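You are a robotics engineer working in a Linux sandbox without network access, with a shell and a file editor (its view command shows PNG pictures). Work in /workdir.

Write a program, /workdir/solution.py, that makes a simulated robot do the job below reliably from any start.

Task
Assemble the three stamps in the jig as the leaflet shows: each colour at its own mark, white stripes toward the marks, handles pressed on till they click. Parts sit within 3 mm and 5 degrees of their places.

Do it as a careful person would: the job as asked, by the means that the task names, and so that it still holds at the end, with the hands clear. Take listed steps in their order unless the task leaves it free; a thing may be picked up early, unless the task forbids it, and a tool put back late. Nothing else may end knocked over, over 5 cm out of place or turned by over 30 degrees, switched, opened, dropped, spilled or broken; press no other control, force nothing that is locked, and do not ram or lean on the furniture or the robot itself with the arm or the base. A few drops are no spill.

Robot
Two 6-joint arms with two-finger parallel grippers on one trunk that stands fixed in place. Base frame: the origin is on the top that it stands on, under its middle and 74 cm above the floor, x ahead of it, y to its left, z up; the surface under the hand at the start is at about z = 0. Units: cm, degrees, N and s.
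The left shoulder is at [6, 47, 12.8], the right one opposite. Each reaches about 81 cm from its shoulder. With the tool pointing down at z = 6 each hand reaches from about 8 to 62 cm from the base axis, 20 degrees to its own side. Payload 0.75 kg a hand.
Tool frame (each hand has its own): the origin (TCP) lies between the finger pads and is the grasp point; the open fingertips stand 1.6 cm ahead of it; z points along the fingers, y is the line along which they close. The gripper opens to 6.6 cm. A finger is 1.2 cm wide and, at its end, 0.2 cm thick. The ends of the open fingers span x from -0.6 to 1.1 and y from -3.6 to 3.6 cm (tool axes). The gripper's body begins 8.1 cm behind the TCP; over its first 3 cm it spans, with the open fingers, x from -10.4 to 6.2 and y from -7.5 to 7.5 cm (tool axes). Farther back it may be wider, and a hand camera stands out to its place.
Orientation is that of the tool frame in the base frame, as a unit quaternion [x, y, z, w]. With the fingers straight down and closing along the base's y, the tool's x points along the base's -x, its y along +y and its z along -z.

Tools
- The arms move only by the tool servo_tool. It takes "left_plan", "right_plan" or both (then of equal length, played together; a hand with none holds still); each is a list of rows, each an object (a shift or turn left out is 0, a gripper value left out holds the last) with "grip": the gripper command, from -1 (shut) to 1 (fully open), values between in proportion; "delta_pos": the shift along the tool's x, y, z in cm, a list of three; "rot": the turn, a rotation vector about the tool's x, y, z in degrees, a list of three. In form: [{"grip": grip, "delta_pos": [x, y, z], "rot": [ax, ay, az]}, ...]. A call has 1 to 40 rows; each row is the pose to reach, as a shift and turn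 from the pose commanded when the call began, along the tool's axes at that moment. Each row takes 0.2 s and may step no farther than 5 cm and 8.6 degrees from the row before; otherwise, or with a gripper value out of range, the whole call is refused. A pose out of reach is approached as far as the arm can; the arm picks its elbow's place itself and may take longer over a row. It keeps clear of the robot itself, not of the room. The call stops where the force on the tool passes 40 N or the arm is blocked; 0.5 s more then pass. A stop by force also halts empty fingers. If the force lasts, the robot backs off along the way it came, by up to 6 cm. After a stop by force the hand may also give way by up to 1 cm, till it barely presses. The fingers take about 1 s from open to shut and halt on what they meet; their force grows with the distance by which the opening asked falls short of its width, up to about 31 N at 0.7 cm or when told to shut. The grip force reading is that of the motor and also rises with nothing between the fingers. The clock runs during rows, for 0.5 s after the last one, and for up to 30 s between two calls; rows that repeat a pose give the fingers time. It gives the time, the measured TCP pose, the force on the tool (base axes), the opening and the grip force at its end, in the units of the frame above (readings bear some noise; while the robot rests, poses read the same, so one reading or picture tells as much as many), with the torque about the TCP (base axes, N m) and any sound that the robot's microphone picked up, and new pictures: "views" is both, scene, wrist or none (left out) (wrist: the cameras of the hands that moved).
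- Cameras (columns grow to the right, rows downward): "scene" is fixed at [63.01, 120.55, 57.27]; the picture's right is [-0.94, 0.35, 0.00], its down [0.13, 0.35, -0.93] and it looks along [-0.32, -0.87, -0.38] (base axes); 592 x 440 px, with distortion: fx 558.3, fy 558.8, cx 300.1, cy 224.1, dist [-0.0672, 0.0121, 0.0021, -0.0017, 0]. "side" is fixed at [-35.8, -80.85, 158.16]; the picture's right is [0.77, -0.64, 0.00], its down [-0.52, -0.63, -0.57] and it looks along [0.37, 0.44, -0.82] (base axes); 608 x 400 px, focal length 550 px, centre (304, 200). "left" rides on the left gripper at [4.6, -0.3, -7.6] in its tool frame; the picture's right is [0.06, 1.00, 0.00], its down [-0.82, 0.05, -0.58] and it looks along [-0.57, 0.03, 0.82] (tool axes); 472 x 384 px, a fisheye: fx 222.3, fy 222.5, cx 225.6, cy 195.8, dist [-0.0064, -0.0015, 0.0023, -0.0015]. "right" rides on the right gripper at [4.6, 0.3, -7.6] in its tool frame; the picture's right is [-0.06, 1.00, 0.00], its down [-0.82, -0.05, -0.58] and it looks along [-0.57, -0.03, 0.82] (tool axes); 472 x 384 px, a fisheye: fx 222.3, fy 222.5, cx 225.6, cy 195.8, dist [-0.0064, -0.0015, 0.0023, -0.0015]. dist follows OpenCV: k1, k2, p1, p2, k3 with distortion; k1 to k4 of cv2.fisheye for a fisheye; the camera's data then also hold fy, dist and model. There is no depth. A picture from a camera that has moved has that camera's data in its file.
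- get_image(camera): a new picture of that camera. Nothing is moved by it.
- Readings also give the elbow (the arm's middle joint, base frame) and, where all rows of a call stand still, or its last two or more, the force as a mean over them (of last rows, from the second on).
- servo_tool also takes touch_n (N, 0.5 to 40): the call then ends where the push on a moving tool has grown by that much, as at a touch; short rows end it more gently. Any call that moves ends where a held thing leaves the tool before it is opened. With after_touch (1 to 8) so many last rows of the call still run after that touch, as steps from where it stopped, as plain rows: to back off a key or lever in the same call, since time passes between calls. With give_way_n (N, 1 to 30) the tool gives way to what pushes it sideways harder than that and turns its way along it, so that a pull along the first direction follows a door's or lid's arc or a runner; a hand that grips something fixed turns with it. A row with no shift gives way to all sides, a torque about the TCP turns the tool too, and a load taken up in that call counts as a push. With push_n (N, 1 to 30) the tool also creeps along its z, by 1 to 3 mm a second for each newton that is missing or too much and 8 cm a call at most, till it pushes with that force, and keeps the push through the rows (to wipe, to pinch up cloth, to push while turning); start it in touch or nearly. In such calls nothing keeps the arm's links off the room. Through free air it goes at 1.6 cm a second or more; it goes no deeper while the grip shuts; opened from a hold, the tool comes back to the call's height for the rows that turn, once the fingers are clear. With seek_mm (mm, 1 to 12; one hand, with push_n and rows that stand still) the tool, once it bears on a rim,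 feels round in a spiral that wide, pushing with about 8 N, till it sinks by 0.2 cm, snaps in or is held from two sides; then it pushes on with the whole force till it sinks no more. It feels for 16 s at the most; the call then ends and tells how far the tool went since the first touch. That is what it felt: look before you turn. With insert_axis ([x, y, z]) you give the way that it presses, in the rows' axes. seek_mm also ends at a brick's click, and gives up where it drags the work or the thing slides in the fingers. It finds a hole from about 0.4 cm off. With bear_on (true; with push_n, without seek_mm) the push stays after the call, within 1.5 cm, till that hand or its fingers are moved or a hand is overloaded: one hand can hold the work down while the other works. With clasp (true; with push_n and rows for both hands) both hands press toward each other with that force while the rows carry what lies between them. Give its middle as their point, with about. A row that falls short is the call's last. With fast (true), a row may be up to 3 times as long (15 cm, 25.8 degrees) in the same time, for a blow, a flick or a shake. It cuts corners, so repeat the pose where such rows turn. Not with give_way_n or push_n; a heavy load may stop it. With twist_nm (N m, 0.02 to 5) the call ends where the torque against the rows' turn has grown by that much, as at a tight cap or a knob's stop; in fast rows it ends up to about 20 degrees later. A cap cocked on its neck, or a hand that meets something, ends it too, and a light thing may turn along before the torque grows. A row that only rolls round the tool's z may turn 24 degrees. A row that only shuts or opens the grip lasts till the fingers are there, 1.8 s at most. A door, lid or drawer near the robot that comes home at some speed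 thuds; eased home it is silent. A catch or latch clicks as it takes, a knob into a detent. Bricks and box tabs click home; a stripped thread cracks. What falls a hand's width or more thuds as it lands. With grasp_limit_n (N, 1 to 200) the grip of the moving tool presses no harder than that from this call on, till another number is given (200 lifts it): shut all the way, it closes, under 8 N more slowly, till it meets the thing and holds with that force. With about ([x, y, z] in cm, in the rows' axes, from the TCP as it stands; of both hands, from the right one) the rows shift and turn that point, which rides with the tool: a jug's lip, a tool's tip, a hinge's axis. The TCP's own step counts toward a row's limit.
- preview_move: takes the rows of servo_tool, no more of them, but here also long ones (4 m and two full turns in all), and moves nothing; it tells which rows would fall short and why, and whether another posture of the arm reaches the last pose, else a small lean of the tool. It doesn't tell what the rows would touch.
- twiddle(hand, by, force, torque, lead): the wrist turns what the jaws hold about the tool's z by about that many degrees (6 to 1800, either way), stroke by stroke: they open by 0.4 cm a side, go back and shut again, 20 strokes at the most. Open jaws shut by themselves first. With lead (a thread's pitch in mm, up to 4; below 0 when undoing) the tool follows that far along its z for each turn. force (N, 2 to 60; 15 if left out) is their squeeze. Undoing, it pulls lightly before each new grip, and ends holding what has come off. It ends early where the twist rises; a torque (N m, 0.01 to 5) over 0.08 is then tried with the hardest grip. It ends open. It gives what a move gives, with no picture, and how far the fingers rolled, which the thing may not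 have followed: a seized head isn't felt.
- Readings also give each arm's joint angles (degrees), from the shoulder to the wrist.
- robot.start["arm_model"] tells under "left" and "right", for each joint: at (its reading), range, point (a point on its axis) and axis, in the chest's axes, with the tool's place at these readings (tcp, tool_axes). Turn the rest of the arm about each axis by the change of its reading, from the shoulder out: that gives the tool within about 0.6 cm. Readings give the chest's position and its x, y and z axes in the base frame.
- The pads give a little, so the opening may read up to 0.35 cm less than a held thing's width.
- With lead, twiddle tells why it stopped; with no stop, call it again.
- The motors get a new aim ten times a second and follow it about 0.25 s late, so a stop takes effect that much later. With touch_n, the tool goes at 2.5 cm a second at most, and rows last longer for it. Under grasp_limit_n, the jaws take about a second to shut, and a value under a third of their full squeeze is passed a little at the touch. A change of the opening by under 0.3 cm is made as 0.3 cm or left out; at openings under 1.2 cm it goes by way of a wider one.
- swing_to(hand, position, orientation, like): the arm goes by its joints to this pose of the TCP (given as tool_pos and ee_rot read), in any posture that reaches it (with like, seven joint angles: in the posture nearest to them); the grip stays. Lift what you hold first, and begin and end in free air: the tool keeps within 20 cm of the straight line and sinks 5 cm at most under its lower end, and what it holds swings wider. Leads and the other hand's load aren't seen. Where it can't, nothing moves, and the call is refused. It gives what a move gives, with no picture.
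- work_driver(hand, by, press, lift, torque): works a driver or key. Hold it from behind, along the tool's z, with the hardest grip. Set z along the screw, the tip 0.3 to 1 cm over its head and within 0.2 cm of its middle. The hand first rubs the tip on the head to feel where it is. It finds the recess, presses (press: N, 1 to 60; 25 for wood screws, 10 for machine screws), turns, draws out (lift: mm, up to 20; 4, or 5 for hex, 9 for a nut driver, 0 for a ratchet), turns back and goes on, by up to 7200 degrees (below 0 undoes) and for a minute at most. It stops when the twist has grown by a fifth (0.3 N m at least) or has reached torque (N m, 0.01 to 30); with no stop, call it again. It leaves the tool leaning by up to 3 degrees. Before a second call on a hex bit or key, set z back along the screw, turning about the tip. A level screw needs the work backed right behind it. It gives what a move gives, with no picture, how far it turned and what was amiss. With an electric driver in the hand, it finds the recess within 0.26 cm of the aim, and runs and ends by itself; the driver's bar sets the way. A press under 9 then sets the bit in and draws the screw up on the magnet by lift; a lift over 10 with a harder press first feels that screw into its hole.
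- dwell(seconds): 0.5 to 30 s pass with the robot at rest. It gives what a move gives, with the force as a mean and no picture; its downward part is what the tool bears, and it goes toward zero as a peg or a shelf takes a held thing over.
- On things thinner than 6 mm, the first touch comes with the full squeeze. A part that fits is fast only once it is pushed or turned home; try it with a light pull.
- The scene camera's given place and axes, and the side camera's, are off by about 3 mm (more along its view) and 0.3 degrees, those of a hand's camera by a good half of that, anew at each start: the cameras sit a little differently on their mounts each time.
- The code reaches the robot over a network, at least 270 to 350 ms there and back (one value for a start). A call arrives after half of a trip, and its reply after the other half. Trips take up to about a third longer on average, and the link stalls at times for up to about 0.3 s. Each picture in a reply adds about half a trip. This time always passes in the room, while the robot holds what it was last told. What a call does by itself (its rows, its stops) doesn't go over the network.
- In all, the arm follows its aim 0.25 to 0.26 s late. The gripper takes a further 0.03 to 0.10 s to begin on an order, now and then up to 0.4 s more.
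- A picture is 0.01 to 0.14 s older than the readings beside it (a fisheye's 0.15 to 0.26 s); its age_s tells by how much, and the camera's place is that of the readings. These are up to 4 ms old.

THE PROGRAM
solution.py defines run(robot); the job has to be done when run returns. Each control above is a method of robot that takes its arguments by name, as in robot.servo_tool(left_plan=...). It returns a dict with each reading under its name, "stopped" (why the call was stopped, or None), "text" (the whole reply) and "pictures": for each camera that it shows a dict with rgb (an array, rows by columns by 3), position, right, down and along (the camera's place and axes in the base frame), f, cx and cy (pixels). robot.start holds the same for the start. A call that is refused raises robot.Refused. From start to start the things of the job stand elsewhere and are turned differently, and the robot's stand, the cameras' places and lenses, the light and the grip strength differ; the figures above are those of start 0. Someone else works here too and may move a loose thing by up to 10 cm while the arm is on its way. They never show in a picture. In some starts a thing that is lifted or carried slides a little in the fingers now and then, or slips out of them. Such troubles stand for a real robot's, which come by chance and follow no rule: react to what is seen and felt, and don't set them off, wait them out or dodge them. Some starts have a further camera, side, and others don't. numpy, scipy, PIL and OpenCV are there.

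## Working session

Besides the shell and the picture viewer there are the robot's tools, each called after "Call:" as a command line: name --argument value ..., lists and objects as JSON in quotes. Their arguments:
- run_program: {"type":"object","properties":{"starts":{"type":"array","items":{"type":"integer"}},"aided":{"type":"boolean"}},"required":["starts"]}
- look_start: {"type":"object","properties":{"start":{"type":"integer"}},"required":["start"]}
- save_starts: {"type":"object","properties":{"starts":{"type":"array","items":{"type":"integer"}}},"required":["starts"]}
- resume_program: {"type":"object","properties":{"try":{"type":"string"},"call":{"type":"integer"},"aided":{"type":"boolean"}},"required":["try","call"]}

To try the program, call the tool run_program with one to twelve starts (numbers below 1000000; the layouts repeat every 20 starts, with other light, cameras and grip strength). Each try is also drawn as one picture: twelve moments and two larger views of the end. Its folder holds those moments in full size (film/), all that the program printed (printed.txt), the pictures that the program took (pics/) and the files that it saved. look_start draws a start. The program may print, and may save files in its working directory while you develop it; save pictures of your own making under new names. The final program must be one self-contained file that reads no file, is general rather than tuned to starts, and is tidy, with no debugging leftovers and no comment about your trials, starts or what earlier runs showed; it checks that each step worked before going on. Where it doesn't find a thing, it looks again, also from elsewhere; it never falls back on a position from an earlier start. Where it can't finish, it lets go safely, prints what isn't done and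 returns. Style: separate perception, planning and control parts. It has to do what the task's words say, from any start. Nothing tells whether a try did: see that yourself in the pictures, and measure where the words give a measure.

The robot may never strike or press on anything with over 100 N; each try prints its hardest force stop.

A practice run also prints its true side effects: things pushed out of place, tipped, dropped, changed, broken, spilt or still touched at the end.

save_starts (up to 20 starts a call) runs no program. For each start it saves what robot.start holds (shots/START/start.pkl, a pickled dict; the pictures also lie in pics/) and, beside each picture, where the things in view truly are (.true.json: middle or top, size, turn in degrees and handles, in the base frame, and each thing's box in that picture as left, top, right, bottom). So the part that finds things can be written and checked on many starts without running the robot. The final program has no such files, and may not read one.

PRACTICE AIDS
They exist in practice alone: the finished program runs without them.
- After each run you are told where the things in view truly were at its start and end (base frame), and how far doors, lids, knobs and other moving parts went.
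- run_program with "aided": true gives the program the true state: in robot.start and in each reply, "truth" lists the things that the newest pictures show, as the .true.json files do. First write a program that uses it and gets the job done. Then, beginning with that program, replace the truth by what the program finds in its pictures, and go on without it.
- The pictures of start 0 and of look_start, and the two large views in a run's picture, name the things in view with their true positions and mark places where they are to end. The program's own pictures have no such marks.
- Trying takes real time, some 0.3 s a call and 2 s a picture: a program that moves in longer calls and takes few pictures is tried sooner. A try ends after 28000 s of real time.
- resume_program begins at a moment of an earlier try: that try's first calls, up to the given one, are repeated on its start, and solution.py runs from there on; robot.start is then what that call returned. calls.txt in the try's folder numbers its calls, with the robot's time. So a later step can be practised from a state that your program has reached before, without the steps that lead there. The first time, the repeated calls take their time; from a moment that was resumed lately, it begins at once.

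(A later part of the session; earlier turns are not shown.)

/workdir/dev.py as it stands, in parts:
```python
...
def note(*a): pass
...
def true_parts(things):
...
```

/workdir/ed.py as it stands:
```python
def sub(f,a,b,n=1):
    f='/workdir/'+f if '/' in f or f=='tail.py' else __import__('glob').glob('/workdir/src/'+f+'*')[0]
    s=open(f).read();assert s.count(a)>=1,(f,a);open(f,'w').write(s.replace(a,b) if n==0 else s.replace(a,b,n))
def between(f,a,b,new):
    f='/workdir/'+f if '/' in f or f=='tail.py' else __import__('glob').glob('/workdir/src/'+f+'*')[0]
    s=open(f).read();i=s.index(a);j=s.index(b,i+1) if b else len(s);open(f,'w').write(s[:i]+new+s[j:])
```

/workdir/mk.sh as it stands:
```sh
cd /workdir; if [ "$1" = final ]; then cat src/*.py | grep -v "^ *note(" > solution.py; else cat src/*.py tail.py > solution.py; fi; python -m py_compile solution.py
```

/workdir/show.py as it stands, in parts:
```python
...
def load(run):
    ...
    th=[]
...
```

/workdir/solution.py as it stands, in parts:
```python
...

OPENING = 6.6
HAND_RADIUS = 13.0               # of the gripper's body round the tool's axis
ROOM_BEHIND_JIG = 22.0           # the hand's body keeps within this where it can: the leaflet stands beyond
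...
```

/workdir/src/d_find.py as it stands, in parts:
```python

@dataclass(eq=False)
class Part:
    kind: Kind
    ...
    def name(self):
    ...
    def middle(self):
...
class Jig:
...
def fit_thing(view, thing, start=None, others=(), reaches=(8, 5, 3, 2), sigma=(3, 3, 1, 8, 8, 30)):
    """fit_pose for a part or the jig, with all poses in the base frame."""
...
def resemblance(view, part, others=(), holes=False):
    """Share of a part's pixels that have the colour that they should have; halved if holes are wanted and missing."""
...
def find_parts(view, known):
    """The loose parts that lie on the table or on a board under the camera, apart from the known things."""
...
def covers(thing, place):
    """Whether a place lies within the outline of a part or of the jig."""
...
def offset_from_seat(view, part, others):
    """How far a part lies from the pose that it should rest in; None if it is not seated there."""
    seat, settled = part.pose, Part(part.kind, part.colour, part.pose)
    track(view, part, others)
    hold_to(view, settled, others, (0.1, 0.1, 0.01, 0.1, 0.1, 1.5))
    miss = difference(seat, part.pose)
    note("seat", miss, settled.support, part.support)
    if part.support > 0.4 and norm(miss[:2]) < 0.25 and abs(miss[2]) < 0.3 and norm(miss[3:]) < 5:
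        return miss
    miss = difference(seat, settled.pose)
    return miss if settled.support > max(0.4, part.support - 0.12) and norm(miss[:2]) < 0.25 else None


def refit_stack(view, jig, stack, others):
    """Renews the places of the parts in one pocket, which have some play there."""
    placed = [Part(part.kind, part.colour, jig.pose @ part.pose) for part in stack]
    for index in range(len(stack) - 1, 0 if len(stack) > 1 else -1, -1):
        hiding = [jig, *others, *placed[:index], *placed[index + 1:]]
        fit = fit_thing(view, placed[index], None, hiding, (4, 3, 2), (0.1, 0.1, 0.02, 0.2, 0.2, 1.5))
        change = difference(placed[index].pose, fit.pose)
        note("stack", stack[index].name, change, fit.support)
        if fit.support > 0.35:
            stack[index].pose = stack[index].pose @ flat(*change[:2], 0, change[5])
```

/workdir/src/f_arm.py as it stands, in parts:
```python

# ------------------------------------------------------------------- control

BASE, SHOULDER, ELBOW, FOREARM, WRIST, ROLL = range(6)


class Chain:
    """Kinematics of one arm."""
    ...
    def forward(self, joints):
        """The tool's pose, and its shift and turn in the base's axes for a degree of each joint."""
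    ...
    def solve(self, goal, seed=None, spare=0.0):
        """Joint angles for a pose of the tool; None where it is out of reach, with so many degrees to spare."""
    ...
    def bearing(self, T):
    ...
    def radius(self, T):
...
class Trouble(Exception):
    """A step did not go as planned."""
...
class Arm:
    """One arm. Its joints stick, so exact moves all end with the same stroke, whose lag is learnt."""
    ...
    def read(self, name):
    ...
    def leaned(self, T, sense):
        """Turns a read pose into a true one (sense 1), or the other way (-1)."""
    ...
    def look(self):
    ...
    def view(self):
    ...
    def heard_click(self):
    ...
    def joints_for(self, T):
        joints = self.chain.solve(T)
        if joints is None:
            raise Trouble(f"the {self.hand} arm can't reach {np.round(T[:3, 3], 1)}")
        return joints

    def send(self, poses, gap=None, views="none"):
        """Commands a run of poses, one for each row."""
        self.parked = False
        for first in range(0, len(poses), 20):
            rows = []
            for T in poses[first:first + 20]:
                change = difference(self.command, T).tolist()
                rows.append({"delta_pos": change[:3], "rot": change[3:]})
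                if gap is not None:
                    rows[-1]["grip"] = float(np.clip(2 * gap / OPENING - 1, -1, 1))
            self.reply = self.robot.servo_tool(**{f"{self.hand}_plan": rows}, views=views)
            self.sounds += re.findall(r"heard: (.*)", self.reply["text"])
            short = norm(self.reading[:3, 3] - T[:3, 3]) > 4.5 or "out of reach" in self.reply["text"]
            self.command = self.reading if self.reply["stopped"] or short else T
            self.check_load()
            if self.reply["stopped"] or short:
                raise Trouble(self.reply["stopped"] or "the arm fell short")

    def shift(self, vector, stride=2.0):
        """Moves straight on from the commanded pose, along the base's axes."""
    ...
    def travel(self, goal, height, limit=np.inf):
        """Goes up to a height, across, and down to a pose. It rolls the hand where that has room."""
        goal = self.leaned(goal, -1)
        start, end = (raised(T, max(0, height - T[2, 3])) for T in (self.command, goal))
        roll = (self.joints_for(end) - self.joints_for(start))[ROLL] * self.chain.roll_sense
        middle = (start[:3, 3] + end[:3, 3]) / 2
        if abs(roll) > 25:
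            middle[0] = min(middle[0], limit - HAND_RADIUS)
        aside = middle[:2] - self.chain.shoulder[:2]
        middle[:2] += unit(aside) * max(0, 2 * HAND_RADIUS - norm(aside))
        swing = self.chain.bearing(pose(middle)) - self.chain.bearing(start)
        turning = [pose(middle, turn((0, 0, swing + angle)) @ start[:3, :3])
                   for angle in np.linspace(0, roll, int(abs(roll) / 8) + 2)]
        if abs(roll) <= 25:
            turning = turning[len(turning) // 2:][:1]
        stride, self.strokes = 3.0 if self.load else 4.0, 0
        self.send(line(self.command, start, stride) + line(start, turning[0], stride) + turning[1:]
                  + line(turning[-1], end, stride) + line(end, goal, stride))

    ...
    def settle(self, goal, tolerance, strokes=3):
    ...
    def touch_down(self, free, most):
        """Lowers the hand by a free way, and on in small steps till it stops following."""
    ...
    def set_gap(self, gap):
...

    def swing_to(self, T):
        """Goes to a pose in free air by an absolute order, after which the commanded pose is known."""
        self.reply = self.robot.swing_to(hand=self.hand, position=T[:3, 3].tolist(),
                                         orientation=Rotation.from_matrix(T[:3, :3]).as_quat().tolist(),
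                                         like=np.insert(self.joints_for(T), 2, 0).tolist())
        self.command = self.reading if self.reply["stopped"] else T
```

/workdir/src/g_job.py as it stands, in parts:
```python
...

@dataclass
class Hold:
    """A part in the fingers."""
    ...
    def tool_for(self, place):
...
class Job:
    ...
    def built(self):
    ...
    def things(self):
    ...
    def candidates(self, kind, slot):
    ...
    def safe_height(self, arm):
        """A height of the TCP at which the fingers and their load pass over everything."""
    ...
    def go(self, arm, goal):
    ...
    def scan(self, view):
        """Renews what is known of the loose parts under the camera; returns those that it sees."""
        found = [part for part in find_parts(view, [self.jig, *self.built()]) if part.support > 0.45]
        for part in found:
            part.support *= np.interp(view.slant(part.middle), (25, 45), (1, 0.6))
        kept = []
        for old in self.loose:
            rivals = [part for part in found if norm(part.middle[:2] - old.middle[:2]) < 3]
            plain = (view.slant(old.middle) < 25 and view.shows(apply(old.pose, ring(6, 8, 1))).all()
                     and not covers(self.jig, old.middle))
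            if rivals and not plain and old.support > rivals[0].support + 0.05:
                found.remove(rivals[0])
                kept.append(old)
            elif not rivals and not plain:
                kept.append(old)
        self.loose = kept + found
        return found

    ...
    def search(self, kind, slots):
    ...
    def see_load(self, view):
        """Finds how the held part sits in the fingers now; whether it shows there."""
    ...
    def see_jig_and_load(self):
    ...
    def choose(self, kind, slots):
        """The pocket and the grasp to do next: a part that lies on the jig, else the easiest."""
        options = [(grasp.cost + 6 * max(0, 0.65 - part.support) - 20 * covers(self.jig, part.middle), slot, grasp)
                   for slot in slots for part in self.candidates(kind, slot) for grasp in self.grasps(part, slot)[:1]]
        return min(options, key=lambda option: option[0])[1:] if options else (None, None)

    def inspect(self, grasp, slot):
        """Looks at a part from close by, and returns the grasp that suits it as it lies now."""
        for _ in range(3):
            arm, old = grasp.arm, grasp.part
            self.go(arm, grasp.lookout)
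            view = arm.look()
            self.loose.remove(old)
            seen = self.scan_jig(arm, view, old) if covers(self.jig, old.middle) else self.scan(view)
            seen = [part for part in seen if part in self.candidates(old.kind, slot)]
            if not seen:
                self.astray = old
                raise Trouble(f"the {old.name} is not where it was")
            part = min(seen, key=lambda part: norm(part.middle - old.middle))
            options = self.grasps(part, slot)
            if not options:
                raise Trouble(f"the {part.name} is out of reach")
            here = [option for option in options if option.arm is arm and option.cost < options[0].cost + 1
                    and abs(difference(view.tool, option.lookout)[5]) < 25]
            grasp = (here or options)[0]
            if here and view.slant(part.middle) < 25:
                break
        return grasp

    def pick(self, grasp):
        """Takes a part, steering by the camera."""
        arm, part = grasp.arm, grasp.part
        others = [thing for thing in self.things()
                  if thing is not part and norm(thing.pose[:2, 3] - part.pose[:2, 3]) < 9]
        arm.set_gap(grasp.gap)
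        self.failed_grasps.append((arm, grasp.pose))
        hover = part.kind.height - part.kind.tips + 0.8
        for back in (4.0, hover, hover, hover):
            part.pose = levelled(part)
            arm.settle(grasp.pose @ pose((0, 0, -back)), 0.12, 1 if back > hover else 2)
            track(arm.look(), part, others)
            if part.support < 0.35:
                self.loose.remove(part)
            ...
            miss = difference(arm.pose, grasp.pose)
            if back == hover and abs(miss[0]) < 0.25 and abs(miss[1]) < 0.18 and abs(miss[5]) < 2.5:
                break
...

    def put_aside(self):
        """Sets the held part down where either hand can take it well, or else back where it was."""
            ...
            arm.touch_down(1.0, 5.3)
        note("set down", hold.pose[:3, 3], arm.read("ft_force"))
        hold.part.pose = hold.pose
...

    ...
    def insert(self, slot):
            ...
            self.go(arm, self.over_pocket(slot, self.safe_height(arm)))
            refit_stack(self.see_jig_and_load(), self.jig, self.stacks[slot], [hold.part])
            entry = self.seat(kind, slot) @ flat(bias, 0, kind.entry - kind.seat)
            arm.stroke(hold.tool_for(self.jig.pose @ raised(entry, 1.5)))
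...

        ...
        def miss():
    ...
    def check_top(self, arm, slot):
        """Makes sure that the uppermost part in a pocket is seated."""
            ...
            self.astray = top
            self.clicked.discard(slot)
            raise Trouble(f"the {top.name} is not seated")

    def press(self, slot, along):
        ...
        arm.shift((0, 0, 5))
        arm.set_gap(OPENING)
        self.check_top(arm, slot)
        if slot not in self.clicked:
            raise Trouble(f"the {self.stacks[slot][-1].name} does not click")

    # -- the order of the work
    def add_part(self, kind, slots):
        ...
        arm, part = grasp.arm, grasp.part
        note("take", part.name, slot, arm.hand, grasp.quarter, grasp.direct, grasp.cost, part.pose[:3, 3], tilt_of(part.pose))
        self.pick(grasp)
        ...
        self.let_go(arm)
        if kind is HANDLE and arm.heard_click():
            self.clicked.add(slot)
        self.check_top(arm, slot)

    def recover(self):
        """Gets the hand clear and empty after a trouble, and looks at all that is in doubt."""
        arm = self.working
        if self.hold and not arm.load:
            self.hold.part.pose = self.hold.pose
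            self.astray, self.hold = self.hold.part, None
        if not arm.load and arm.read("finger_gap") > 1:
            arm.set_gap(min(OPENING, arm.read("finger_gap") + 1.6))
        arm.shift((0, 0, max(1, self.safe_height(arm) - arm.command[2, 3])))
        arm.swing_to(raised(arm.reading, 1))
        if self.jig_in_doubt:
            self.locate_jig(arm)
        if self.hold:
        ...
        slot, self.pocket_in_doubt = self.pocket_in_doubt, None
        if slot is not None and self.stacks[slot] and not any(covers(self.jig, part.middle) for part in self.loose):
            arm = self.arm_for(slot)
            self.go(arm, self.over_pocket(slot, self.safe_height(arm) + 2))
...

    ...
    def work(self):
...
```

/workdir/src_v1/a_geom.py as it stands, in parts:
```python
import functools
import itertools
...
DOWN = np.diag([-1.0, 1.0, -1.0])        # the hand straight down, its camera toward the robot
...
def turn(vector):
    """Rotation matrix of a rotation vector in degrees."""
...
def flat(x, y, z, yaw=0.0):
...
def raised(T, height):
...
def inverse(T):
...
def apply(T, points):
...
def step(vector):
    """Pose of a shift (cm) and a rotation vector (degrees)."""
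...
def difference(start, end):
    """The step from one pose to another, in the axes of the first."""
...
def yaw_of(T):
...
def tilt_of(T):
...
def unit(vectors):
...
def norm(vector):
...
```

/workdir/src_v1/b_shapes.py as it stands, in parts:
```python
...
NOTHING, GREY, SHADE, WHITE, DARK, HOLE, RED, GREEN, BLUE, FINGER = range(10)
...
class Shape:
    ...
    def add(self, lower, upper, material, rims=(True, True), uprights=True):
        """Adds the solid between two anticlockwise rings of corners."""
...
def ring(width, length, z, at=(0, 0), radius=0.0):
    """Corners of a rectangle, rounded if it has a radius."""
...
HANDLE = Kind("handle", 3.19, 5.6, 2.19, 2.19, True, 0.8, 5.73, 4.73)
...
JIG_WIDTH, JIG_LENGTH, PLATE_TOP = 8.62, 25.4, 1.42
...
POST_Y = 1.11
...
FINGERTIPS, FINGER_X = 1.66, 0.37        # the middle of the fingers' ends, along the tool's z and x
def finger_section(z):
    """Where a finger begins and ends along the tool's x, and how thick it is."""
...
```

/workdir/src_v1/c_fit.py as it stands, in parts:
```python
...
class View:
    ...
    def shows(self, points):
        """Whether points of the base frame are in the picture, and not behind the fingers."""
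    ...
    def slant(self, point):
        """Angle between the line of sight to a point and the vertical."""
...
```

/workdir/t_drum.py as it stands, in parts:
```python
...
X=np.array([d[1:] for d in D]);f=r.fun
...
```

```bash
cd /workdir && cat >> t_drum.py <<'E'
TT=np.array([d[0] for d in D]);G=np.array([d[1] for d in D])
def cl2(p,K):
    H=p[0];q=p[2:].reshape(K,5);out=[]
    for x,y,z,rad,b in q:
        for s in(-1,1):
            P=np.einsum('nij,nj->ni',TT[:,:3,:3],np.c_[np.full(len(G),x),s*(y+b*(G-6.6)/2),np.full(len(G),z)])+TT[:,:3,3]
            a=np.c_[np.hypot(P[:,0],P[:,1])-p[1],P[:,2]-H]
            out.append(np.linalg.norm(np.maximum(a,0),axis=1)+np.minimum(a.max(1),0)-rad)
    return np.min(out,0)
rng=np.random.default_rng(1)
for K in(2,3,4):
    best=None
    for n in range(25):
        p0=np.r_[rng.uniform(3,10),rng.uniform(7,11),np.c_[rng.uniform(-5,4,K),rng.uniform(0,6,K),rng.uniform(-9,1.5,K),rng.uniform(1,4,K),rng.uniform(0,1,K)].ravel()]
        r=least_squares(cl2,p0,args=(K,),loss='soft_l1',f_scale=.2,max_nfev=80)
        if best is None or r.cost<best.cost: best=r
    f=best.fun;print(K,best.x[:2],'\n',best.x[2:].reshape(K,5),'%.2f'%f.std(),np.percentile(f,[1,10,50,90,99]))
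for i,n,ed in((1,'bearing',range(-15,61,15)),):
    ed=list(ed);print(n,[('%.2f±%.2f'%(f[k].mean(),f[k].std())) for a,b in zip(ed,ed[1:]) for k in [(X[:,i]>=a)&(X[:,i]<b)] if k.any()])
E
time python t_drum.py | tail -17
```

```text
bearing ['0.03±0.64', '-0.17±0.54', '0.08±0.45', '0.13±0.34', '-0.04±0.68']
lean ['0.32±0.80', '0.14±0.44', '0.06±0.40', '-0.06±0.47', '-0.40±0.43']
z ['-0.03±0.77', '0.02±0.50', '0.04±0.48', '0.01±0.49']
yaw ['0.32±0.72', '0.13±0.43', '-0.14±0.27', '-0.20±0.38', '-0.12±0.45', '0.31±0.95', '-0.12±0.52', '-0.25±0.34', '-0.12±0.29', '0.14±0.42', '0.35±0.69']
2 [11.24 14.92] 
 [[ 0.06  3.32 -2.37 -1.5   1.09]
 [-0.13  3.25 -6.38 -0.38  0.96]] 0.50 [-1.16 -0.58  0.01  0.53  1.31]
3 [27.92 31.52] 
 [[ -0.81  -0.78 -12.64 -13.11  -0.23]
 [  0.05   3.36  -2.41 -18.12   1.09]
 [ -0.14   3.4   -6.19 -17.22   1.11]] 0.41 [-0.99 -0.52 -0.    0.52  0.95]
4 [ 8.29 10.39] 
 [[ -2.44   5.63  -4.7    1.16   0.95]
 [  1.96   5.21  -5.24   1.8    1.1 ]
 [  0.14   3.54  -2.04   2.77   1.13]
 [ -0.74  -0.03 -22.96  16.54  -1.55]] 0.40 [-1.06 -0.6   0.01  0.41  0.92]
bearing ['-0.10±0.40', '-0.17±0.36', '0.06±0.33', '0.19±0.33', '-0.15±0.45']
real	0m26.306s
user	0m37.711s
sys	0m0.058s
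```

```bash
cd /workdir && for r in 111 112 113 114 115 118; do echo == $r; grep -B3 -A3 "no longer under\|not where it was" runs/016_start$r/notes.txt | grep -v "held\|seat" | cut -c1-130; done; Q=1 python st.py 016_start11{1,2,5,6,8}
```

```text
== 111
c77 p22 set down [21.12 -0.02 0.35] [2.80 -4.20 16.30]
c84 p23       TRUTH [[dust cove [21.60 0.40 0.80] -94.00 0]]
c84 p23 take dust cover 0 right 0 True 0.50 [21.55 0.87 -0.23] 1.54
c87 p24 TROUBLE the dust cover is no longer under the hand [21.30 0.73 5.70]
c97 p26       TRUTH [[dust cove [15.80 -5.90 0.80] -92.00 0]]
c97 p26 take dust cover 0 right 2 True 0.43 [15.69 -5.40 -0.20] 2.08
c100 p27       TRUTH [[dust cove [15.80 -5.90 0.80] -92.00 0]]
== 112
c332 p88       TRUTH [[stamp hou [15.80 -22.70 0.90] 110.00 0]]
c332 p88 take housing 0 right 2 True 0.26 [16.45 -23.25 -0.25] 0.99
c335 p89 TROUBLE the housing is no longer under the hand [15.99 -23.39 6.16]
c344 p91       TRUTH [[stamp hou [10.50 -27.40 0.90] 103.00 0]]
c344 p91 take housing 0 right 0 True 0.20 [11.06 -28.01 -0.22] 1.17
c347 p92       TRUTH [[stamp hou [10.50 -27.40 0.90] 103.00 0]]
== 113
c254 p68       TRUTH [[blue die  [34.80 18.10 2.70] 112.00 0]]
c254 p68 take blue die holder 1 left 0 False 3.41 [35.00 18.28 0.38] 0.62
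c257 p69 TROUBLE the blue die holder is no longer under the hand [34.56 18.20 7.47]
c267 p71       TRUTH [[blue die  [37.90 23.50 2.70] 114.00 0]]
c267 p71 take blue die holder 1 left 0 False 3.39 [38.15 23.79 0.37] 1.08
c270 p72       TRUTH [[blue die  [37.90 23.50 2.70] 114.00 0]]
--
c338 p91 in [-0.05 0.02 -0.04 -0.11 -0.27 0.10] [1.20 2.00 6.40]
c344 p93 on jig None
c344 p93 TROUBLE the housing is not where it was [34.21 -15.84 10.19]
c350 p94 on jig None
c352 p95 on jig None
c354 p96       TRUTH [[dust cove [34.70 -3.10 2.20] -90.00 0] [blue die  [34.70 -3.10 3.80] -90.00 0]]
== 114
c65 p20       TRUTH [[dust cove [40.10 30.90 1.40] 144.00 0]]
c65 p20 take dust cover 0 left 2 False 3.38 [40.27 30.79 0.58] 3.45
c68 p21 TROUBLE the dust cover is no longer under the hand [40.19 30.43 7.07]
c78 p23       TRUTH [[dust cove [41.60 36.30 1.40] 146.00 0]]
c78 p23 take dust cover 0 left 2 False 3.37 [41.73 36.26 0.63] 2.78
c81 p24       TRUTH [[dust cove [41.60 36.30 1.40] 146.00 0]]
== 115
c28 p9 loose [[blue die holder [49.41 40.73 1.41] 0.80] [dust cover [47.80 29.82 1.93] 0.81] [dust cover [40.04 32.51 1.46] 0.70] 
c33 p10       TRUTH [[dust cove [10.60 17.00 0.80] 52.00 0]]
c33 p10 take dust cover 2 left 0 True 0.31 [9.88 16.51 -0.02] 2.43
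c36 p11 TROUBLE the dust cover is no longer under the hand [9.62 16.80 6.15]
c46 p13       TRUTH [[dust cove [9.70 24.80 0.80] 54.00 0]]
c46 p13 take dust cover 2 left 0 True 0.23 [8.84 24.29 -0.00] 2.31
c49 p14       TRUTH [[dust cove [9.70 24.80 0.80] 54.00 0]]
== 118
c340 p95       TRUTH [[stamp hou [37.70 -31.60 1.50] 75.00 0]]
c340 p95 take housing 1 right 2 True 0.35 [37.72 -31.64 0.44] 1.78
c343 p96 TROUBLE the housing is no longer under the hand [37.40 -31.58 6.85]
c353 p98       TRUTH [[stamp hou [30.30 -29.40 1.50] 76.00 0]]
c353 p98 take housing 1 right 2 True 0.30 [30.42 -29.50 0.44] 1.08
c356 p99       TRUTH [[stamp hou [30.30 -29.40 1.50] 76.00 0]]
016_start111 {'take': 22, 'sunk': 13, 'stroke': 73, 'staged': 9} 
    c87 p24 TROUBLE the dust cover is no longer under the hand [21.30 0.73 5.70]
016_start112 {'take': 20, 'sunk': 13, 'stroke': 90, 'staged': 7} 
    c335 p89 TROUBLE the housing is no longer under the hand [15.99 -23.39 6.16]
016_start115 {'take': 19, 'sunk': 13, 'stroke': 67, 'staged': 6} 
    c36 p11 TROUBLE the dust cover is no longer under the hand [9.62 16.80 6.15]
016_start116 {'take': 18, 'sunk': 12, 'stroke': 62, 'staged': 6} 
    c52 slid cover [-0.01  0.01 -0.2  -0.02  0.7 ] 
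    c104 slid cover [ 0.04 -0.03 -0.16  0.04  0.24] 
    c161 slid cover [ 0.02  0.   -0.18  0.01  0.73]
016_start118 {'take': 20, 'sunk': 13, 'stroke': 60, 'staged': 7} 
    c52 slid cover [ 0.05  0.01 -0.17 -0.03  0.53] 
    c343 p96 TROUBLE the housing is no longer under the hand [37.40 -31.58 6.85] 
    c524 slid handle [-0.04  0.   -0.17  0.03  1.04]
```

```bash
cd /workdir && grep " loose " runs/016_start113/notes.txt | cut -c1-700; grep -h " stack " runs/016_start11[12568]/notes.txt | python -c "
import sys,re,numpy as np
np.set_printoptions(precision=2,suppress=True)
D={}
for l in sys.stdin:
    k=[k for k in('cover','die','housing') if k in l][0];D.setdefault(k,[]).append(np.r_[np.array(re.search(r'\[(.*?)\]',l)[1].split(),float)[[0,1,5]],float(l.split()[-1])])
for k,a in D.items(): a=np.array(a);print(k,len(a),np.median(a,0),a.std(0),np.abs(a).max(0),a[:,-1].min())
"; python - <<'E'
exec(open('/workdir/show.py').read().split("if __name__")[0])
L=load('016_start118')
for i,e in enumerate(L):
    for t in e['truth'] or []:
        if 'handle board' in t['name']:
            c=tuple(t['centre'][:2])
            if c!=globals().get('last'): print(i,e['call'],c,e['reading'][:3,3]);last=c
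E
RAW=1 BOX=0,0,472,384 python show.py 016_start113 1 3 92 93 94
```

```text
c28 p9 loose [[dust cover [51.43 37.37 1.19] 0.81] [red die holder [35.30 35.11 1.54] 0.91] [blue die holder [34.45 18.63 1.36] 0.90] [dust cover [41.45 22.91 1.51] 0.79] [green die holder [22.14 19.63 1.67] 0.80] [dust cover [6.79 21.27 0.25] 0.87] [red handle [51.27 -47.00 1.46] 0.65] [housing [48.58 -40.75 1.37] 0.85] [green handle [35.47 -42.60 1.36] 0.83] [housing [31.12 -20.75 1.07] 0.79] [housing [26.92 -28.43 1.53] 0.91] [blue handle [18.96 -40.89 1.53] 0.81]] 12
cover 15 [ 0.02 -0.01 -0.02  0.9 ] [0.03 0.04 0.17 0.07] [0.06 0.09 0.36 0.95] 0.71
die 32 [-0.03  0.01  0.    0.87] [0.02 0.04 0.15 0.04] [0.09 0.17 0.44 0.95] 0.77
housing 16 [0.   0.   0.04 0.83] [0.01 0.02 0.13 0.11] [0.03 0.04 0.21 1.  ] 0.55
0 4 (35.0, -34.4) [35.02  4.19 16.17]
```

View /workdir/v/a.png

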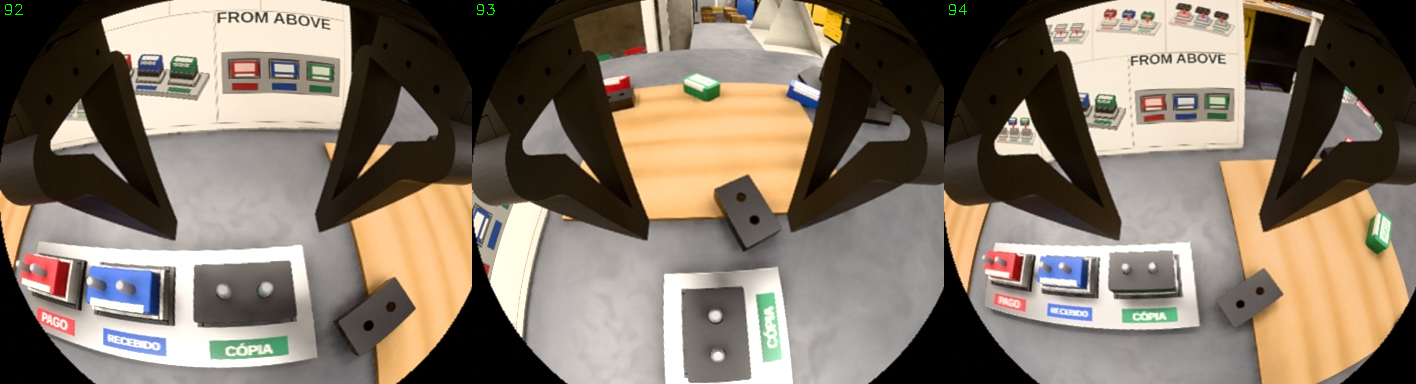

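```bash
cd /workdir && cat > src/e_plan.py <<'E'


# ------------------------------------------------------------------ planning

OPENING = 6.6
HAND_RADIUS = 13.0               # of the gripper's body round the tool's axis
ROOM_BEHIND_JIG = 22.0           # the hand's body keeps within this where it can: the leaflet stands beyond
LONGEST_REACH = 55.5             # from the shoulder, for exact work with the hand upright
FOOT_RADIUS, FOOT_HEIGHT = 11.5, 8.0     # the robot keeps its fingers out of about this room round an arm's foot
BODY = np.array([(x, y, -8.1) for x in np.linspace(-10.4, 6.2, 7) for y in np.linspace(-7.5, 7.5, 6)])


@dataclass
class Grasp:
    arm: object
    part: Part
    quarter: int             # the hand's turn on the part; at 0 the fingers take its ends, the camera sees its stripe
    offset: float            # of the fingers from the part's middle
    pitch: float             # of the hand about the line between the fingers
    slack: float             # how much wider than the part the fingers open
    direct: bool = False     # whether the part can go straight to its seat
    cost: float = 0.0

    APPROACH = 4.0

    @property
    def width(self):
        return self.part.kind.width if self.quarter % 2 else self.part.kind.length

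    @property
    def gap(self):
        return min(OPENING, self.width + self.slack)

    @property
    def on_part(self):
        """The tool's pose in the part's frame."""
        kind = self.part.kind
        half = (kind.height - kind.tips) / 2
        return (flat(0, 0, kind.tips + half, 90 * self.quarter) @ step((self.offset, 0, 0, 0, self.pitch, 0))
                @ pose((FINGER_X, 0, FINGERTIPS - half), DOWN))

    @property
    def pose(self):
        return self.part.pose @ self.on_part

    @property
    def approach(self):
        return self.pose @ pose((0, 0, -self.APPROACH))

    @property
    def lookout(self):
        """The upright pose from which the camera sees the part and what lies round it."""
        yaw = yaw_of(self.part.pose) + 90 * self.quarter
        return flat(*self.part.middle[:2], 11.5, yaw) @ pose((1.5, 0, 0), DOWN)

    @property
    def room_at_foot(self):
        points = np.vstack([apply(T, finger_points(self.gap)) for T in (self.pose, self.approach)])
        aside = np.linalg.norm(points[:, :2] - self.arm.chain.shoulder[:2], axis=1)
        return np.maximum(aside - FOOT_RADIUS, points[:, 2] - FOOT_HEIGHT).min()


@functools.cache
def finger_points(gap):
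    """Points on the open fingers, in the tool's frame."""
    points = []
    for z in (*np.linspace(FINGERTIPS, -2.7, 9), -4, -5.5):
        first, last, thickness = finger_section(z)
        points += [(x, side * (gap / 2 + out), z)
                   for x in np.linspace(first - 0.1, last + 0.1, 3) for side in (-1, 1) for out in (0, thickness + 0.05)]
    return np.array(points)


def clearance(points, things):
    """Least distance of points from parts and from the jig; below 0 where they are inside."""
    least = np.inf
    for thing in things:
        local = apply(inverse(thing.pose), points)
        if isinstance(thing, Jig):
            boxes = [(JIG_WIDTH, JIG_LENGTH, PLATE_TOP)]
        else:
            boxes = [(thing.kind.width, thing.kind.length, thing.kind.height), (0.7, 2 * POST_Y + 0.7, thing.kind.top)]
        for width, length, top in boxes:
            beyond = np.c_[np.abs(local[:, :2]) - (width / 2, length / 2), local[:, 2] - top]
            least = min(least, (np.linalg.norm(np.maximum(beyond, 0), axis=1) + np.minimum(beyond.max(1), 0)).min())
    return least


def toward_leaflet(points, jig):
    """How deep points go into the room behind the jig where the leaflet leans."""
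    x, y, z = (points - jig.pose[:3, 3]).T
    return max(0, np.minimum(x - ROOM_BEHIND_JIG - 0.7 * (z - 10), 34 - np.abs(y)).max())


def cramped(room):
    return 10 * max(0, 0.5 - room) + 0.5 * max(0, 1.5 - room)


def serves(arm, arms, seat):
    """Whether an arm may work at a seat: it reaches it with ease, or no other is nearer."""
    return arm.chain.radius(seat) <= max(LONGEST_REACH, min(other.chain.radius(seat) for other in arms))


def plan_grasps(part, seat, arms, jig, obstacles, failures):
    """The ways to take a part that the arms can reach, the best first; failures are arms and poses that did not work."""
    near = [thing for thing in obstacles if thing is not part and norm(thing.pose[:2, 3] - part.pose[:2, 3]) < 22]
    grasps = []
    for arm, quarter in itertools.product(arms, range(4)):
        if arm.chain.radius(part.pose) > LONGEST_REACH + 3:
            continue
        aside = 1.2 if quarter % 2 else 0.7
        for offset, pitch, slack in itertools.product((0, -aside, aside), (0, -15, 15, -30, 30), (1.5, 0.8)):
            grasp = Grasp(arm, part, quarter, offset, pitch, slack)
            grasp.direct = (serves(arm, arms, seat) and not offset and not pitch
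                            and (quarter == 0 or (quarter == 2 and not part.kind.striped)))
            T = grasp.pose
            body = apply(T, BODY)
            room = min(clearance(np.vstack([apply(T, finger_points(grasp.gap)), body]), near), body[:, 2].min() - 1.5)
            failed = sum(other is arm and norm(difference(old, T) / (1, 1, 1, 20, 20, 20)) < 1 for other, old in failures)
            grasp.cost = (3 * (not grasp.direct) + 0.3 * (quarter % 2) + 1.3 * abs(offset) + 0.04 * abs(pitch)
                          + 0.6 * (slack < 1) + cramped(room) + cramped(grasp.room_at_foot) + 2 * failed
                          + 3 * toward_leaflet(np.vstack([body, apply(grasp.lookout, BODY)]), jig)
                          + 0.01 * arm.chain.radius(T))
            grasps.append(grasp)
    return filter(within_reach, sorted(grasps, key=lambda grasp: grasp.cost))


def within_reach(grasp):
    chain = grasp.arm.chain
    if chain.radius(grasp.lookout) > LONGEST_REACH + 1.5:
        return False
    postures = [chain.solve(T, spare=10) for T in (grasp.lookout, raised(grasp.approach, 2.5), raised(grasp.pose, 9))]
    return all(joints is not None and abs(joints[ROLL] - postures[0][ROLL]) < 60 for joints in postures)


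def plan_stopover(arm, arms, kind, in_hand, obstacles):
    """Where a held part can be put down to be taken anew, at best in reach of both arms; its pose there.

    A part that hangs aslant is put down aslant if the hand can't lean far enough."""
    options = []
    for x, y in itertools.product(range(15, 27, 2), (*range(-6, 7, 2), *range(-22, 23, 4))):
        radii = [other.chain.radius(flat(x, y, 0)) for other in arms]
        room = min(clearance([(x, y, 0.5)], obstacles) - 3.5, 4.5)
        cost = 0.1 * abs(y) + 0.03 * abs(x - 21) + 6 * (max(radii) > LONGEST_REACH - 2) - room + cramped(room)
        for yaw, aslant in itertools.product(range(-150, 181, 30), (0, 0.5, 1)):
            turned = abs(yaw) if kind.striped else min(abs(yaw), 180 - abs(yaw))
            options.append((cost + 0.01 * turned + 4 * (turned > 60) + 0.2 * aslant * tilt_of(in_hand @ pose(rotation=DOWN))
                            + 0.01 * aslant, x, y, yaw, aslant))
    for _, x, y, yaw, aslant in sorted(options)[:600]:
        place = flat(x, y, 0, yaw)
        lean = np.cross((place @ inverse(in_hand))[:3, 2], (0, 0, -1))
        place[:3, :3] = turn(aslant * unit(lean) * np.degrees(np.arcsin(min(norm(lean), 1)))) @ place[:3, :3]
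        place = raised(place, -apply(place, ring(kind.width, kind.length, 0))[:, 2].min())
        T = place @ inverse(in_hand)
        body = apply(T, BODY)
        if (all(arm.chain.solve(raised(T, height), spare=10) is not None for height in (9, 0))
                and min(clearance(body, obstacles), body[:, 2].min()) > 1.5):
            return place
    return None
E
python - <<'E'
from ed import *
sub('f','''

# ------------------------------------------------------------------- control

BASE, SHOULDER, ELBOW, FOREARM, WRIST, ROLL = range(6)
''','''

# ------------------------------------------------------------------- control
''')
sub('e','''OPENING = 6.6
''','''BASE, SHOULDER, ELBOW, FOREARM, WRIST, ROLL = range(6)
OPENING = 6.6
''')
sub('f','joints = self.chain.solve(T)\n','joints = self.chain.solve(T, spare=-4)\n')
sub('f','''    def send(self, poses''','''    def rows(self, poses):
        changes = [difference(self.command, T).tolist() for T in poses]
        return [{"delta_pos": change[:3], "rot": change[3:]} for change in changes]

    def may_pass(self, poses):
        """Asks the robot whether it would go through some poses without coming too near to itself."""
        poses = [self.leaned(T, -1) for T in poses]
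        halfway = self.chain.forward((self.joints_for(self.command) + self.joints_for(poses[0])) / 2)[0]
        return "fall short" not in self.robot.preview_move(**{f"{self.hand}_plan": self.rows([halfway, *poses])})["text"]

    def send(self, poses''')
between('f','''            rows = []
''','''            self.reply = self.robot.servo_tool''','''            rows, T = self.rows(poses[first:first + 20]), poses[first:first + 20][-1]
            if gap is not None:
                rows = [{**row, "grip": float(np.clip(2 * gap / OPENING - 1, -1, 1))} for row in rows]
''')
sub('f','''        swing = self.chain.bearing(pose(middle)) - self.chain.bearing(start)
        turning = [pose(middle, turn((0, 0, swing + angle)) @ start[:3, :3])
''','''        yaw = yaw_of(start[:3, :3] @ DOWN) + self.chain.bearing(pose(middle)) - self.chain.bearing(start)
        turning = [self.leaned(pose(middle, turn((0, 0, yaw + angle)) @ DOWN), -1)
''')
sub('f','''    def swing_to(self, T):''','''    def regain_command(self):
        """After a stop the commanded pose is not known exactly; this sets it anew, clear of the joints' ends."""
        joints = np.clip(self.joints_for(self.reading), self.chain.limits[0] + 8, self.chain.limits[1] - 8)
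        self.swing_to(raised(self.chain.forward(joints)[0], 1))

    def swing_to(self, T):''')
sub('a','import functools','import contextlib\nimport functools')

sub('d','''    if part.support > 0.4 and norm(miss[:2]) < 0.25 and''','''    if part.support > 0.4 and norm(miss[:2]) < 0.45 and''')
sub('d','''part.support - 0.12) and norm(miss[:2]) < 0.25 else None''','''part.support - 0.12) else None''')
between('d','def refit_stack',None,'''def refit_stack(view, jig, stack, others):
    """Renews the places of the parts in one pocket, which have some play there; whether the uppermost shows."""
    placed = [Part(part.kind, part.colour, jig.pose @ part.pose) for part in stack]
    for index in range(len(stack) - 1, 0 if len(stack) > 1 else -1, -1):
        part, hiding = placed[index], [jig, *others, *placed[:index], *placed[index + 1:]]
        fit = fit_thing(view, part, None, hiding, (5, 3, 2), (0.15, 0.15, 0.02, 0.2, 0.2, 1.5))
        change = difference(part.pose, fit.pose)
        note("stack", part.name, change, fit.support)
        if fit.support > 0.35:
            stack[index].pose = stack[index].pose @ flat(*change[:2], 0, change[5])
            part.pose = jig.pose @ stack[index].pose
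        if part is placed[-1] and fit.support * resemblance(view, part, hiding) < 0.25:
            return False
    return True
''')
sub('g','''        found = [part for part in find_parts(view, [self.jig, *self.built()]) if part.support > 0.45]
''','''        found = [part for part in find_parts(view, [self.jig, *self.built()])
                 if part.support > 0.45 and not covers(self.jig, part.middle)]
''')
sub('g','''                   for slot in slots for part in self.candidates(kind, slot) for grasp in self.grasps(part, slot)[:1]]
''','''                   for slot in slots for part in self.candidates(kind, slot)
                   for grasp in itertools.islice(self.grasps(part, slot), 1)]
''')
between('g','''            options = self.grasps(part, slot)
''','    def pick','''            options = list(itertools.islice(self.grasps(part, slot), 30))
            if not options:
                raise Trouble(f"the {part.name} is out of reach")
            here = [option for option in options if option.arm is arm and abs(difference(view.tool, option.lookout)[5]) < 25]
            options.sort(key=lambda option: option.cost - (option in here))
            grasp = next(filter(self.clear_of_foot, options), options[0])
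            if grasp in here and view.slant(part.middle) < 25:
                break
        return grasp

    def clear_of_foot(self, grasp):
        if grasp.room_at_foot > 2.5:
            return True
        arm = grasp.arm
        if abs(arm.read("finger_gap") - grasp.gap) > 0.3:
            arm.set_gap(grasp.gap)
        nearer = pose((*0.35 * unit(arm.chain.shoulder[:2] - grasp.pose[:2, 3]), 0))
        return arm.may_pass([grasp.lookout, nearer @ grasp.approach, nearer @ grasp.pose])

''')
sub('e','''@dataclass
class Grasp''','''@dataclass(eq=False)
class Grasp''')
sub('g','for back in (4.0, hover','for back in (grasp.APPROACH, hover')
sub('g','''            if back == hover and abs(miss[0]) < 0.25 and abs(miss[1]) < 0.18 and abs(miss[5]) < 2.5:''','''            if back == hover and abs(miss[0]) < 0.25 and abs(miss[1]) < 0.18 and abs(miss[5]) < 2.5:''')
between('g','    def put_aside','        note("set down"','''    def stopover(self):
        hold = self.hold
        place = plan_stopover(hold.arm, self.arms, hold.part.kind, hold.in_hand, self.things())
        return hold.origin if place is None else raised(place, self.jig.pose[2, 3])

    def put_aside(self):
        """Sets the held part down where either hand can take it well, or else back where it was."""
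        hold, arm = self.hold, self.hold.arm
        for _ in range(2):
            place, before = self.stopover(), hold.in_hand
            self.go(arm, hold.tool_for(raised(place, 4)))
            seen = self.see_load(arm.look())
            if norm(difference(before, hold.in_hand)[3:]) < 5:
                break
        if seen:
            arm.settle(hold.tool_for(raised(place, 1.5)), 0.3, 2)
            arm.touch_down(0.8, 2.8)
        else:
            self.astray = hold.part
            arm.touch_down(1.0, 5.3)
''')
sub('g','''            refit_stack(self.see_jig_and_load(), self.jig, self.stacks[slot], [hold.part])
''','''            if not refit_stack(self.see_jig_and_load(), self.jig, self.stacks[slot], [hold.part]):
                raise Trouble(f"the {self.stacks[slot][-1].name} does not show in its pocket")
''')
sub('g','''            self.clicked.discard(slot)
''','')
sub('g','''        arm.set_gap(OPENING)
        self.check_top(arm, slot)
        if slot not in self.clicked:
            raise Trouble(f"the {self.stacks[slot][-1].name} does not click")
''','''        arm.set_gap(OPENING)
        if slot not in self.clicked:
            raise Trouble(f"the {self.stacks[slot][-1].name} does not click")
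        self.pocket_in_doubt = None
''')
sub('g','''        if kind is HANDLE and arm.heard_click():
            self.clicked.add(slot)
        self.check_top(arm, slot)
''','''        if kind is HANDLE and arm.heard_click():
            self.clicked.add(slot)
        else:
            self.check_top(arm, slot)
''')
between('g','''        arm = self.working
        if self.hold and not arm.load:''','''        if self.jig_in_doubt:
            self.locate''','''        arm = self.working
        if not arm.load and arm.read("finger_gap") > 1:
            arm.set_gap(min(OPENING, arm.read("finger_gap") + 1.6))
        with contextlib.suppress(Trouble):
            arm.shift((0, 0, max(0, self.safe_height(arm) - arm.command[2, 3])))
        arm.regain_command()
        if self.hold and not arm.load:
            self.hold.part.pose = self.hold.pose
            self.astray, self.hold = self.hold.part, None
''')
sub('g','''        if slot is not None and self.stacks[slot] and not any(covers(self.jig, part.middle) for part in self.loose):
''','''        if slot is None or slot in self.clicked or any(covers(self.jig, part.middle) for part in self.loose):
            return
        if self.stacks[slot]:
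''')
sub('g','note("take", part.name, slot, arm.hand, grasp.quarter, grasp.direct, grasp.cost,','note("take", part.name, slot, arm.hand, grasp.quarter, grasp.direct, grasp.cost, "o/p/s", grasp.offset, grasp.pitch, grasp.slack,')
E
sh mk.sh; cat > t_plan.py <<'E'
exec(open('/workdir/dev.py').read())
import json
class R: pass
for s in map(int,sys.argv[1:]):
    r=R();r.start=pickle.load(open(f'shots/{s}/start.pkl','rb'));arms=[Arm(r,'left'),Arm(r,'right')];T={}
    for f in glob.glob(f'shots/{s}/**/*.true.json',recursive=True):
        d=json.load(open(f));d=d['things'] if isinstance(d,dict) else d
        for t in d: t['centre']=t.get('centre') or t.get('middle');T[t['name'],tuple(t['centre'])]=t
    parts=true_parts(T.values());j=[t for t in T.values() if 'jig' in t['name']][0];jig=Jig((RED,GREEN,BLUE),flat(*j['centre'][:2],0))
    out=[];t0=time.time()
    for p in parts:
        if p.tilt>4:
            sg=1 if p.pose[0,3]>35 else -1;p.pose=pose(p.middle,turn((0,sg*p.tilt,0)))@pose(-p.middle)@p.pose
        g=next(plan_grasps(p,jig.pose,arms,jig,[jig]+parts,[]),None)
        if g is None: out.append(f'{p.name} NONE');continue
        if g.cost>4.2 or g.pitch or g.offset:
            pl=plan_stopover(g.arm,arms,p.kind,inverse(g.on_part),[jig]+[q for q in parts if q is not p])
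            out.append('%s (%.0f %.0f) q%d o%.1f p%d s%.1f c%.1f foot %.1f -> %s'%(p.kind.name[:3],*p.pose[:2,3],g.quarter,g.offset,g.pitch,g.slack,g.cost,g.room_at_foot,pl is not None and '%.0f %.0f y%.0f t%.0f'%(*pl[:2,3],yaw_of(pl),tilt_of(pl))))
    print(s,len(parts),'%.1fs'%(time.time()-t0),*['\n   '+o for o in out])
E
python t_plan.py $(seq 0 19)
```

```text
0 12 0.6s
1 12 0.7s 
   han (51 -41) q2 o0.0 p30 s1.5 c4.7 foot 25.9 -> 21 0 y0 t0
2 12 0.7s
3 12 0.7s
4 12 0.8s 
   han (50 -40) q3 o0.0 p15 s1.5 c4.4 foot 28.5 -> 21 0 y0 t0
5 12 0.8s 
   han (51 -36) q1 o0.0 p30 s1.5 c5.0 foot 27.4 -> 21 0 y30 t0
6 12 0.8s 
   han (50 -32) q1 o0.0 p30 s1.5 c5.0 foot 27.9 -> 21 0 y30 t0
7 12 0.8s
8 12 0.8s 
   dus (50 44) q3 o0.0 p15 s1.5 c4.3 foot 27.6 -> 21 0 y0 t0 
   die (19 44) q2 o0.7 p30 s1.5 c5.7 foot 0.7 -> 21 0 y0 t0
9 12 1.0s 
   die (20 36) q3 o0.0 p15 s1.5 c4.1 foot 1.4 -> 21 0 y0 t0 
   hou (49 -28) q2 o0.0 p15 s1.5 c4.1 foot 27.6 -> 21 0 y0 t0
10 12 0.9s 
   die (51 33) q3 o0.0 p15 s1.5 c4.4 foot 30.6 -> 21 0 y0 t0 
   hou (48 -33) q1 o0.0 p-30 s1.5 c5.0 foot 26.9 -> 21 0 y0 t0
11 12 0.7s 
   han (21 -46) q1 o0.0 p-15 s1.5 c4.1 foot 1.4 -> 21 0 y0 t0
12 12 0.7s 
   dus (48 24) q1 o0.0 p15 s1.5 c4.4 foot 30.0 -> 21 0 y0 t0
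13 12 0.7s 
   han (19 -41) q2 o0.7 p30 s1.5 c5.9 foot 0.5 -> 21 0 y0 t0
14 12 0.6s
15 12 0.7s
16 12 0.7s
17 12 0.9s 
   die (50 27) q2 o0.0 p30 s1.5 c4.7 foot 30.7 -> 21 0 y0 t0 
   han (21 -47) q3 o0.0 p15 s1.5 c4.3 foot 0.9 -> 21 0 y0 t0
18 12 0.8s
19 12 0.7s
```

```bash
cd /workdir; ls; wc -l src/*.py; cat mk.sh; ls runs
```

```text
__pycache__
an1.py
an2.py
an3.py
an4.py
an5.py
an6.py
cal_fing.py
cal_jig.py
cal_parts.py
cal_parts2.py
dev.py
dump.py
ed.py
exp1.py
exp2.py
exp3.py
fing.py
items.pkl
kin.py
kin0.py
lay.py
mk.sh
models.py
mont.py
pics
rot.py
runs
shots
show.py
solution.py
src
src_v1
st.py
start0
t1.py
t_dbg.py
t_det.py
t_drum.py
t_held.py
t_onjig.py
t_plan.py
tail.py
tr.py
true0.pkl
true5.pkl
v
vis0.py
   81 src/a_geom.py
  153 src/b_shapes.py
  217 src/c_fit.py
  297 src/d_find.py
  160 src/e_plan.py
  254 src/f_arm.py
  540 src/g_job.py
 1702 total
cd /workdir; if [ "$1" = final ]; then cat src/*.py | grep -v "^ *note(" > solution.py; else cat src/*.py tail.py > solution.py; fi; python -m py_compile solution.py
002_start4
003_start4
004_start0
004_start5
005_start0
005_start3
005_start4
006_start5
007_start21
007_start26
007_start29
007_start37
008_start26
009_start26
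010_start26
011_start26
012_start26
013_start26
014_start26
015_start100
015_start101
015_start102
015_start103
015_start104
015_start105
016_start107
016_start108
016_start109
016_start110
016_start111
016_start112
016_start113
016_start114
016_start115
016_start116
016_start117
016_start118
017_start108
018_start108
019_start108
```

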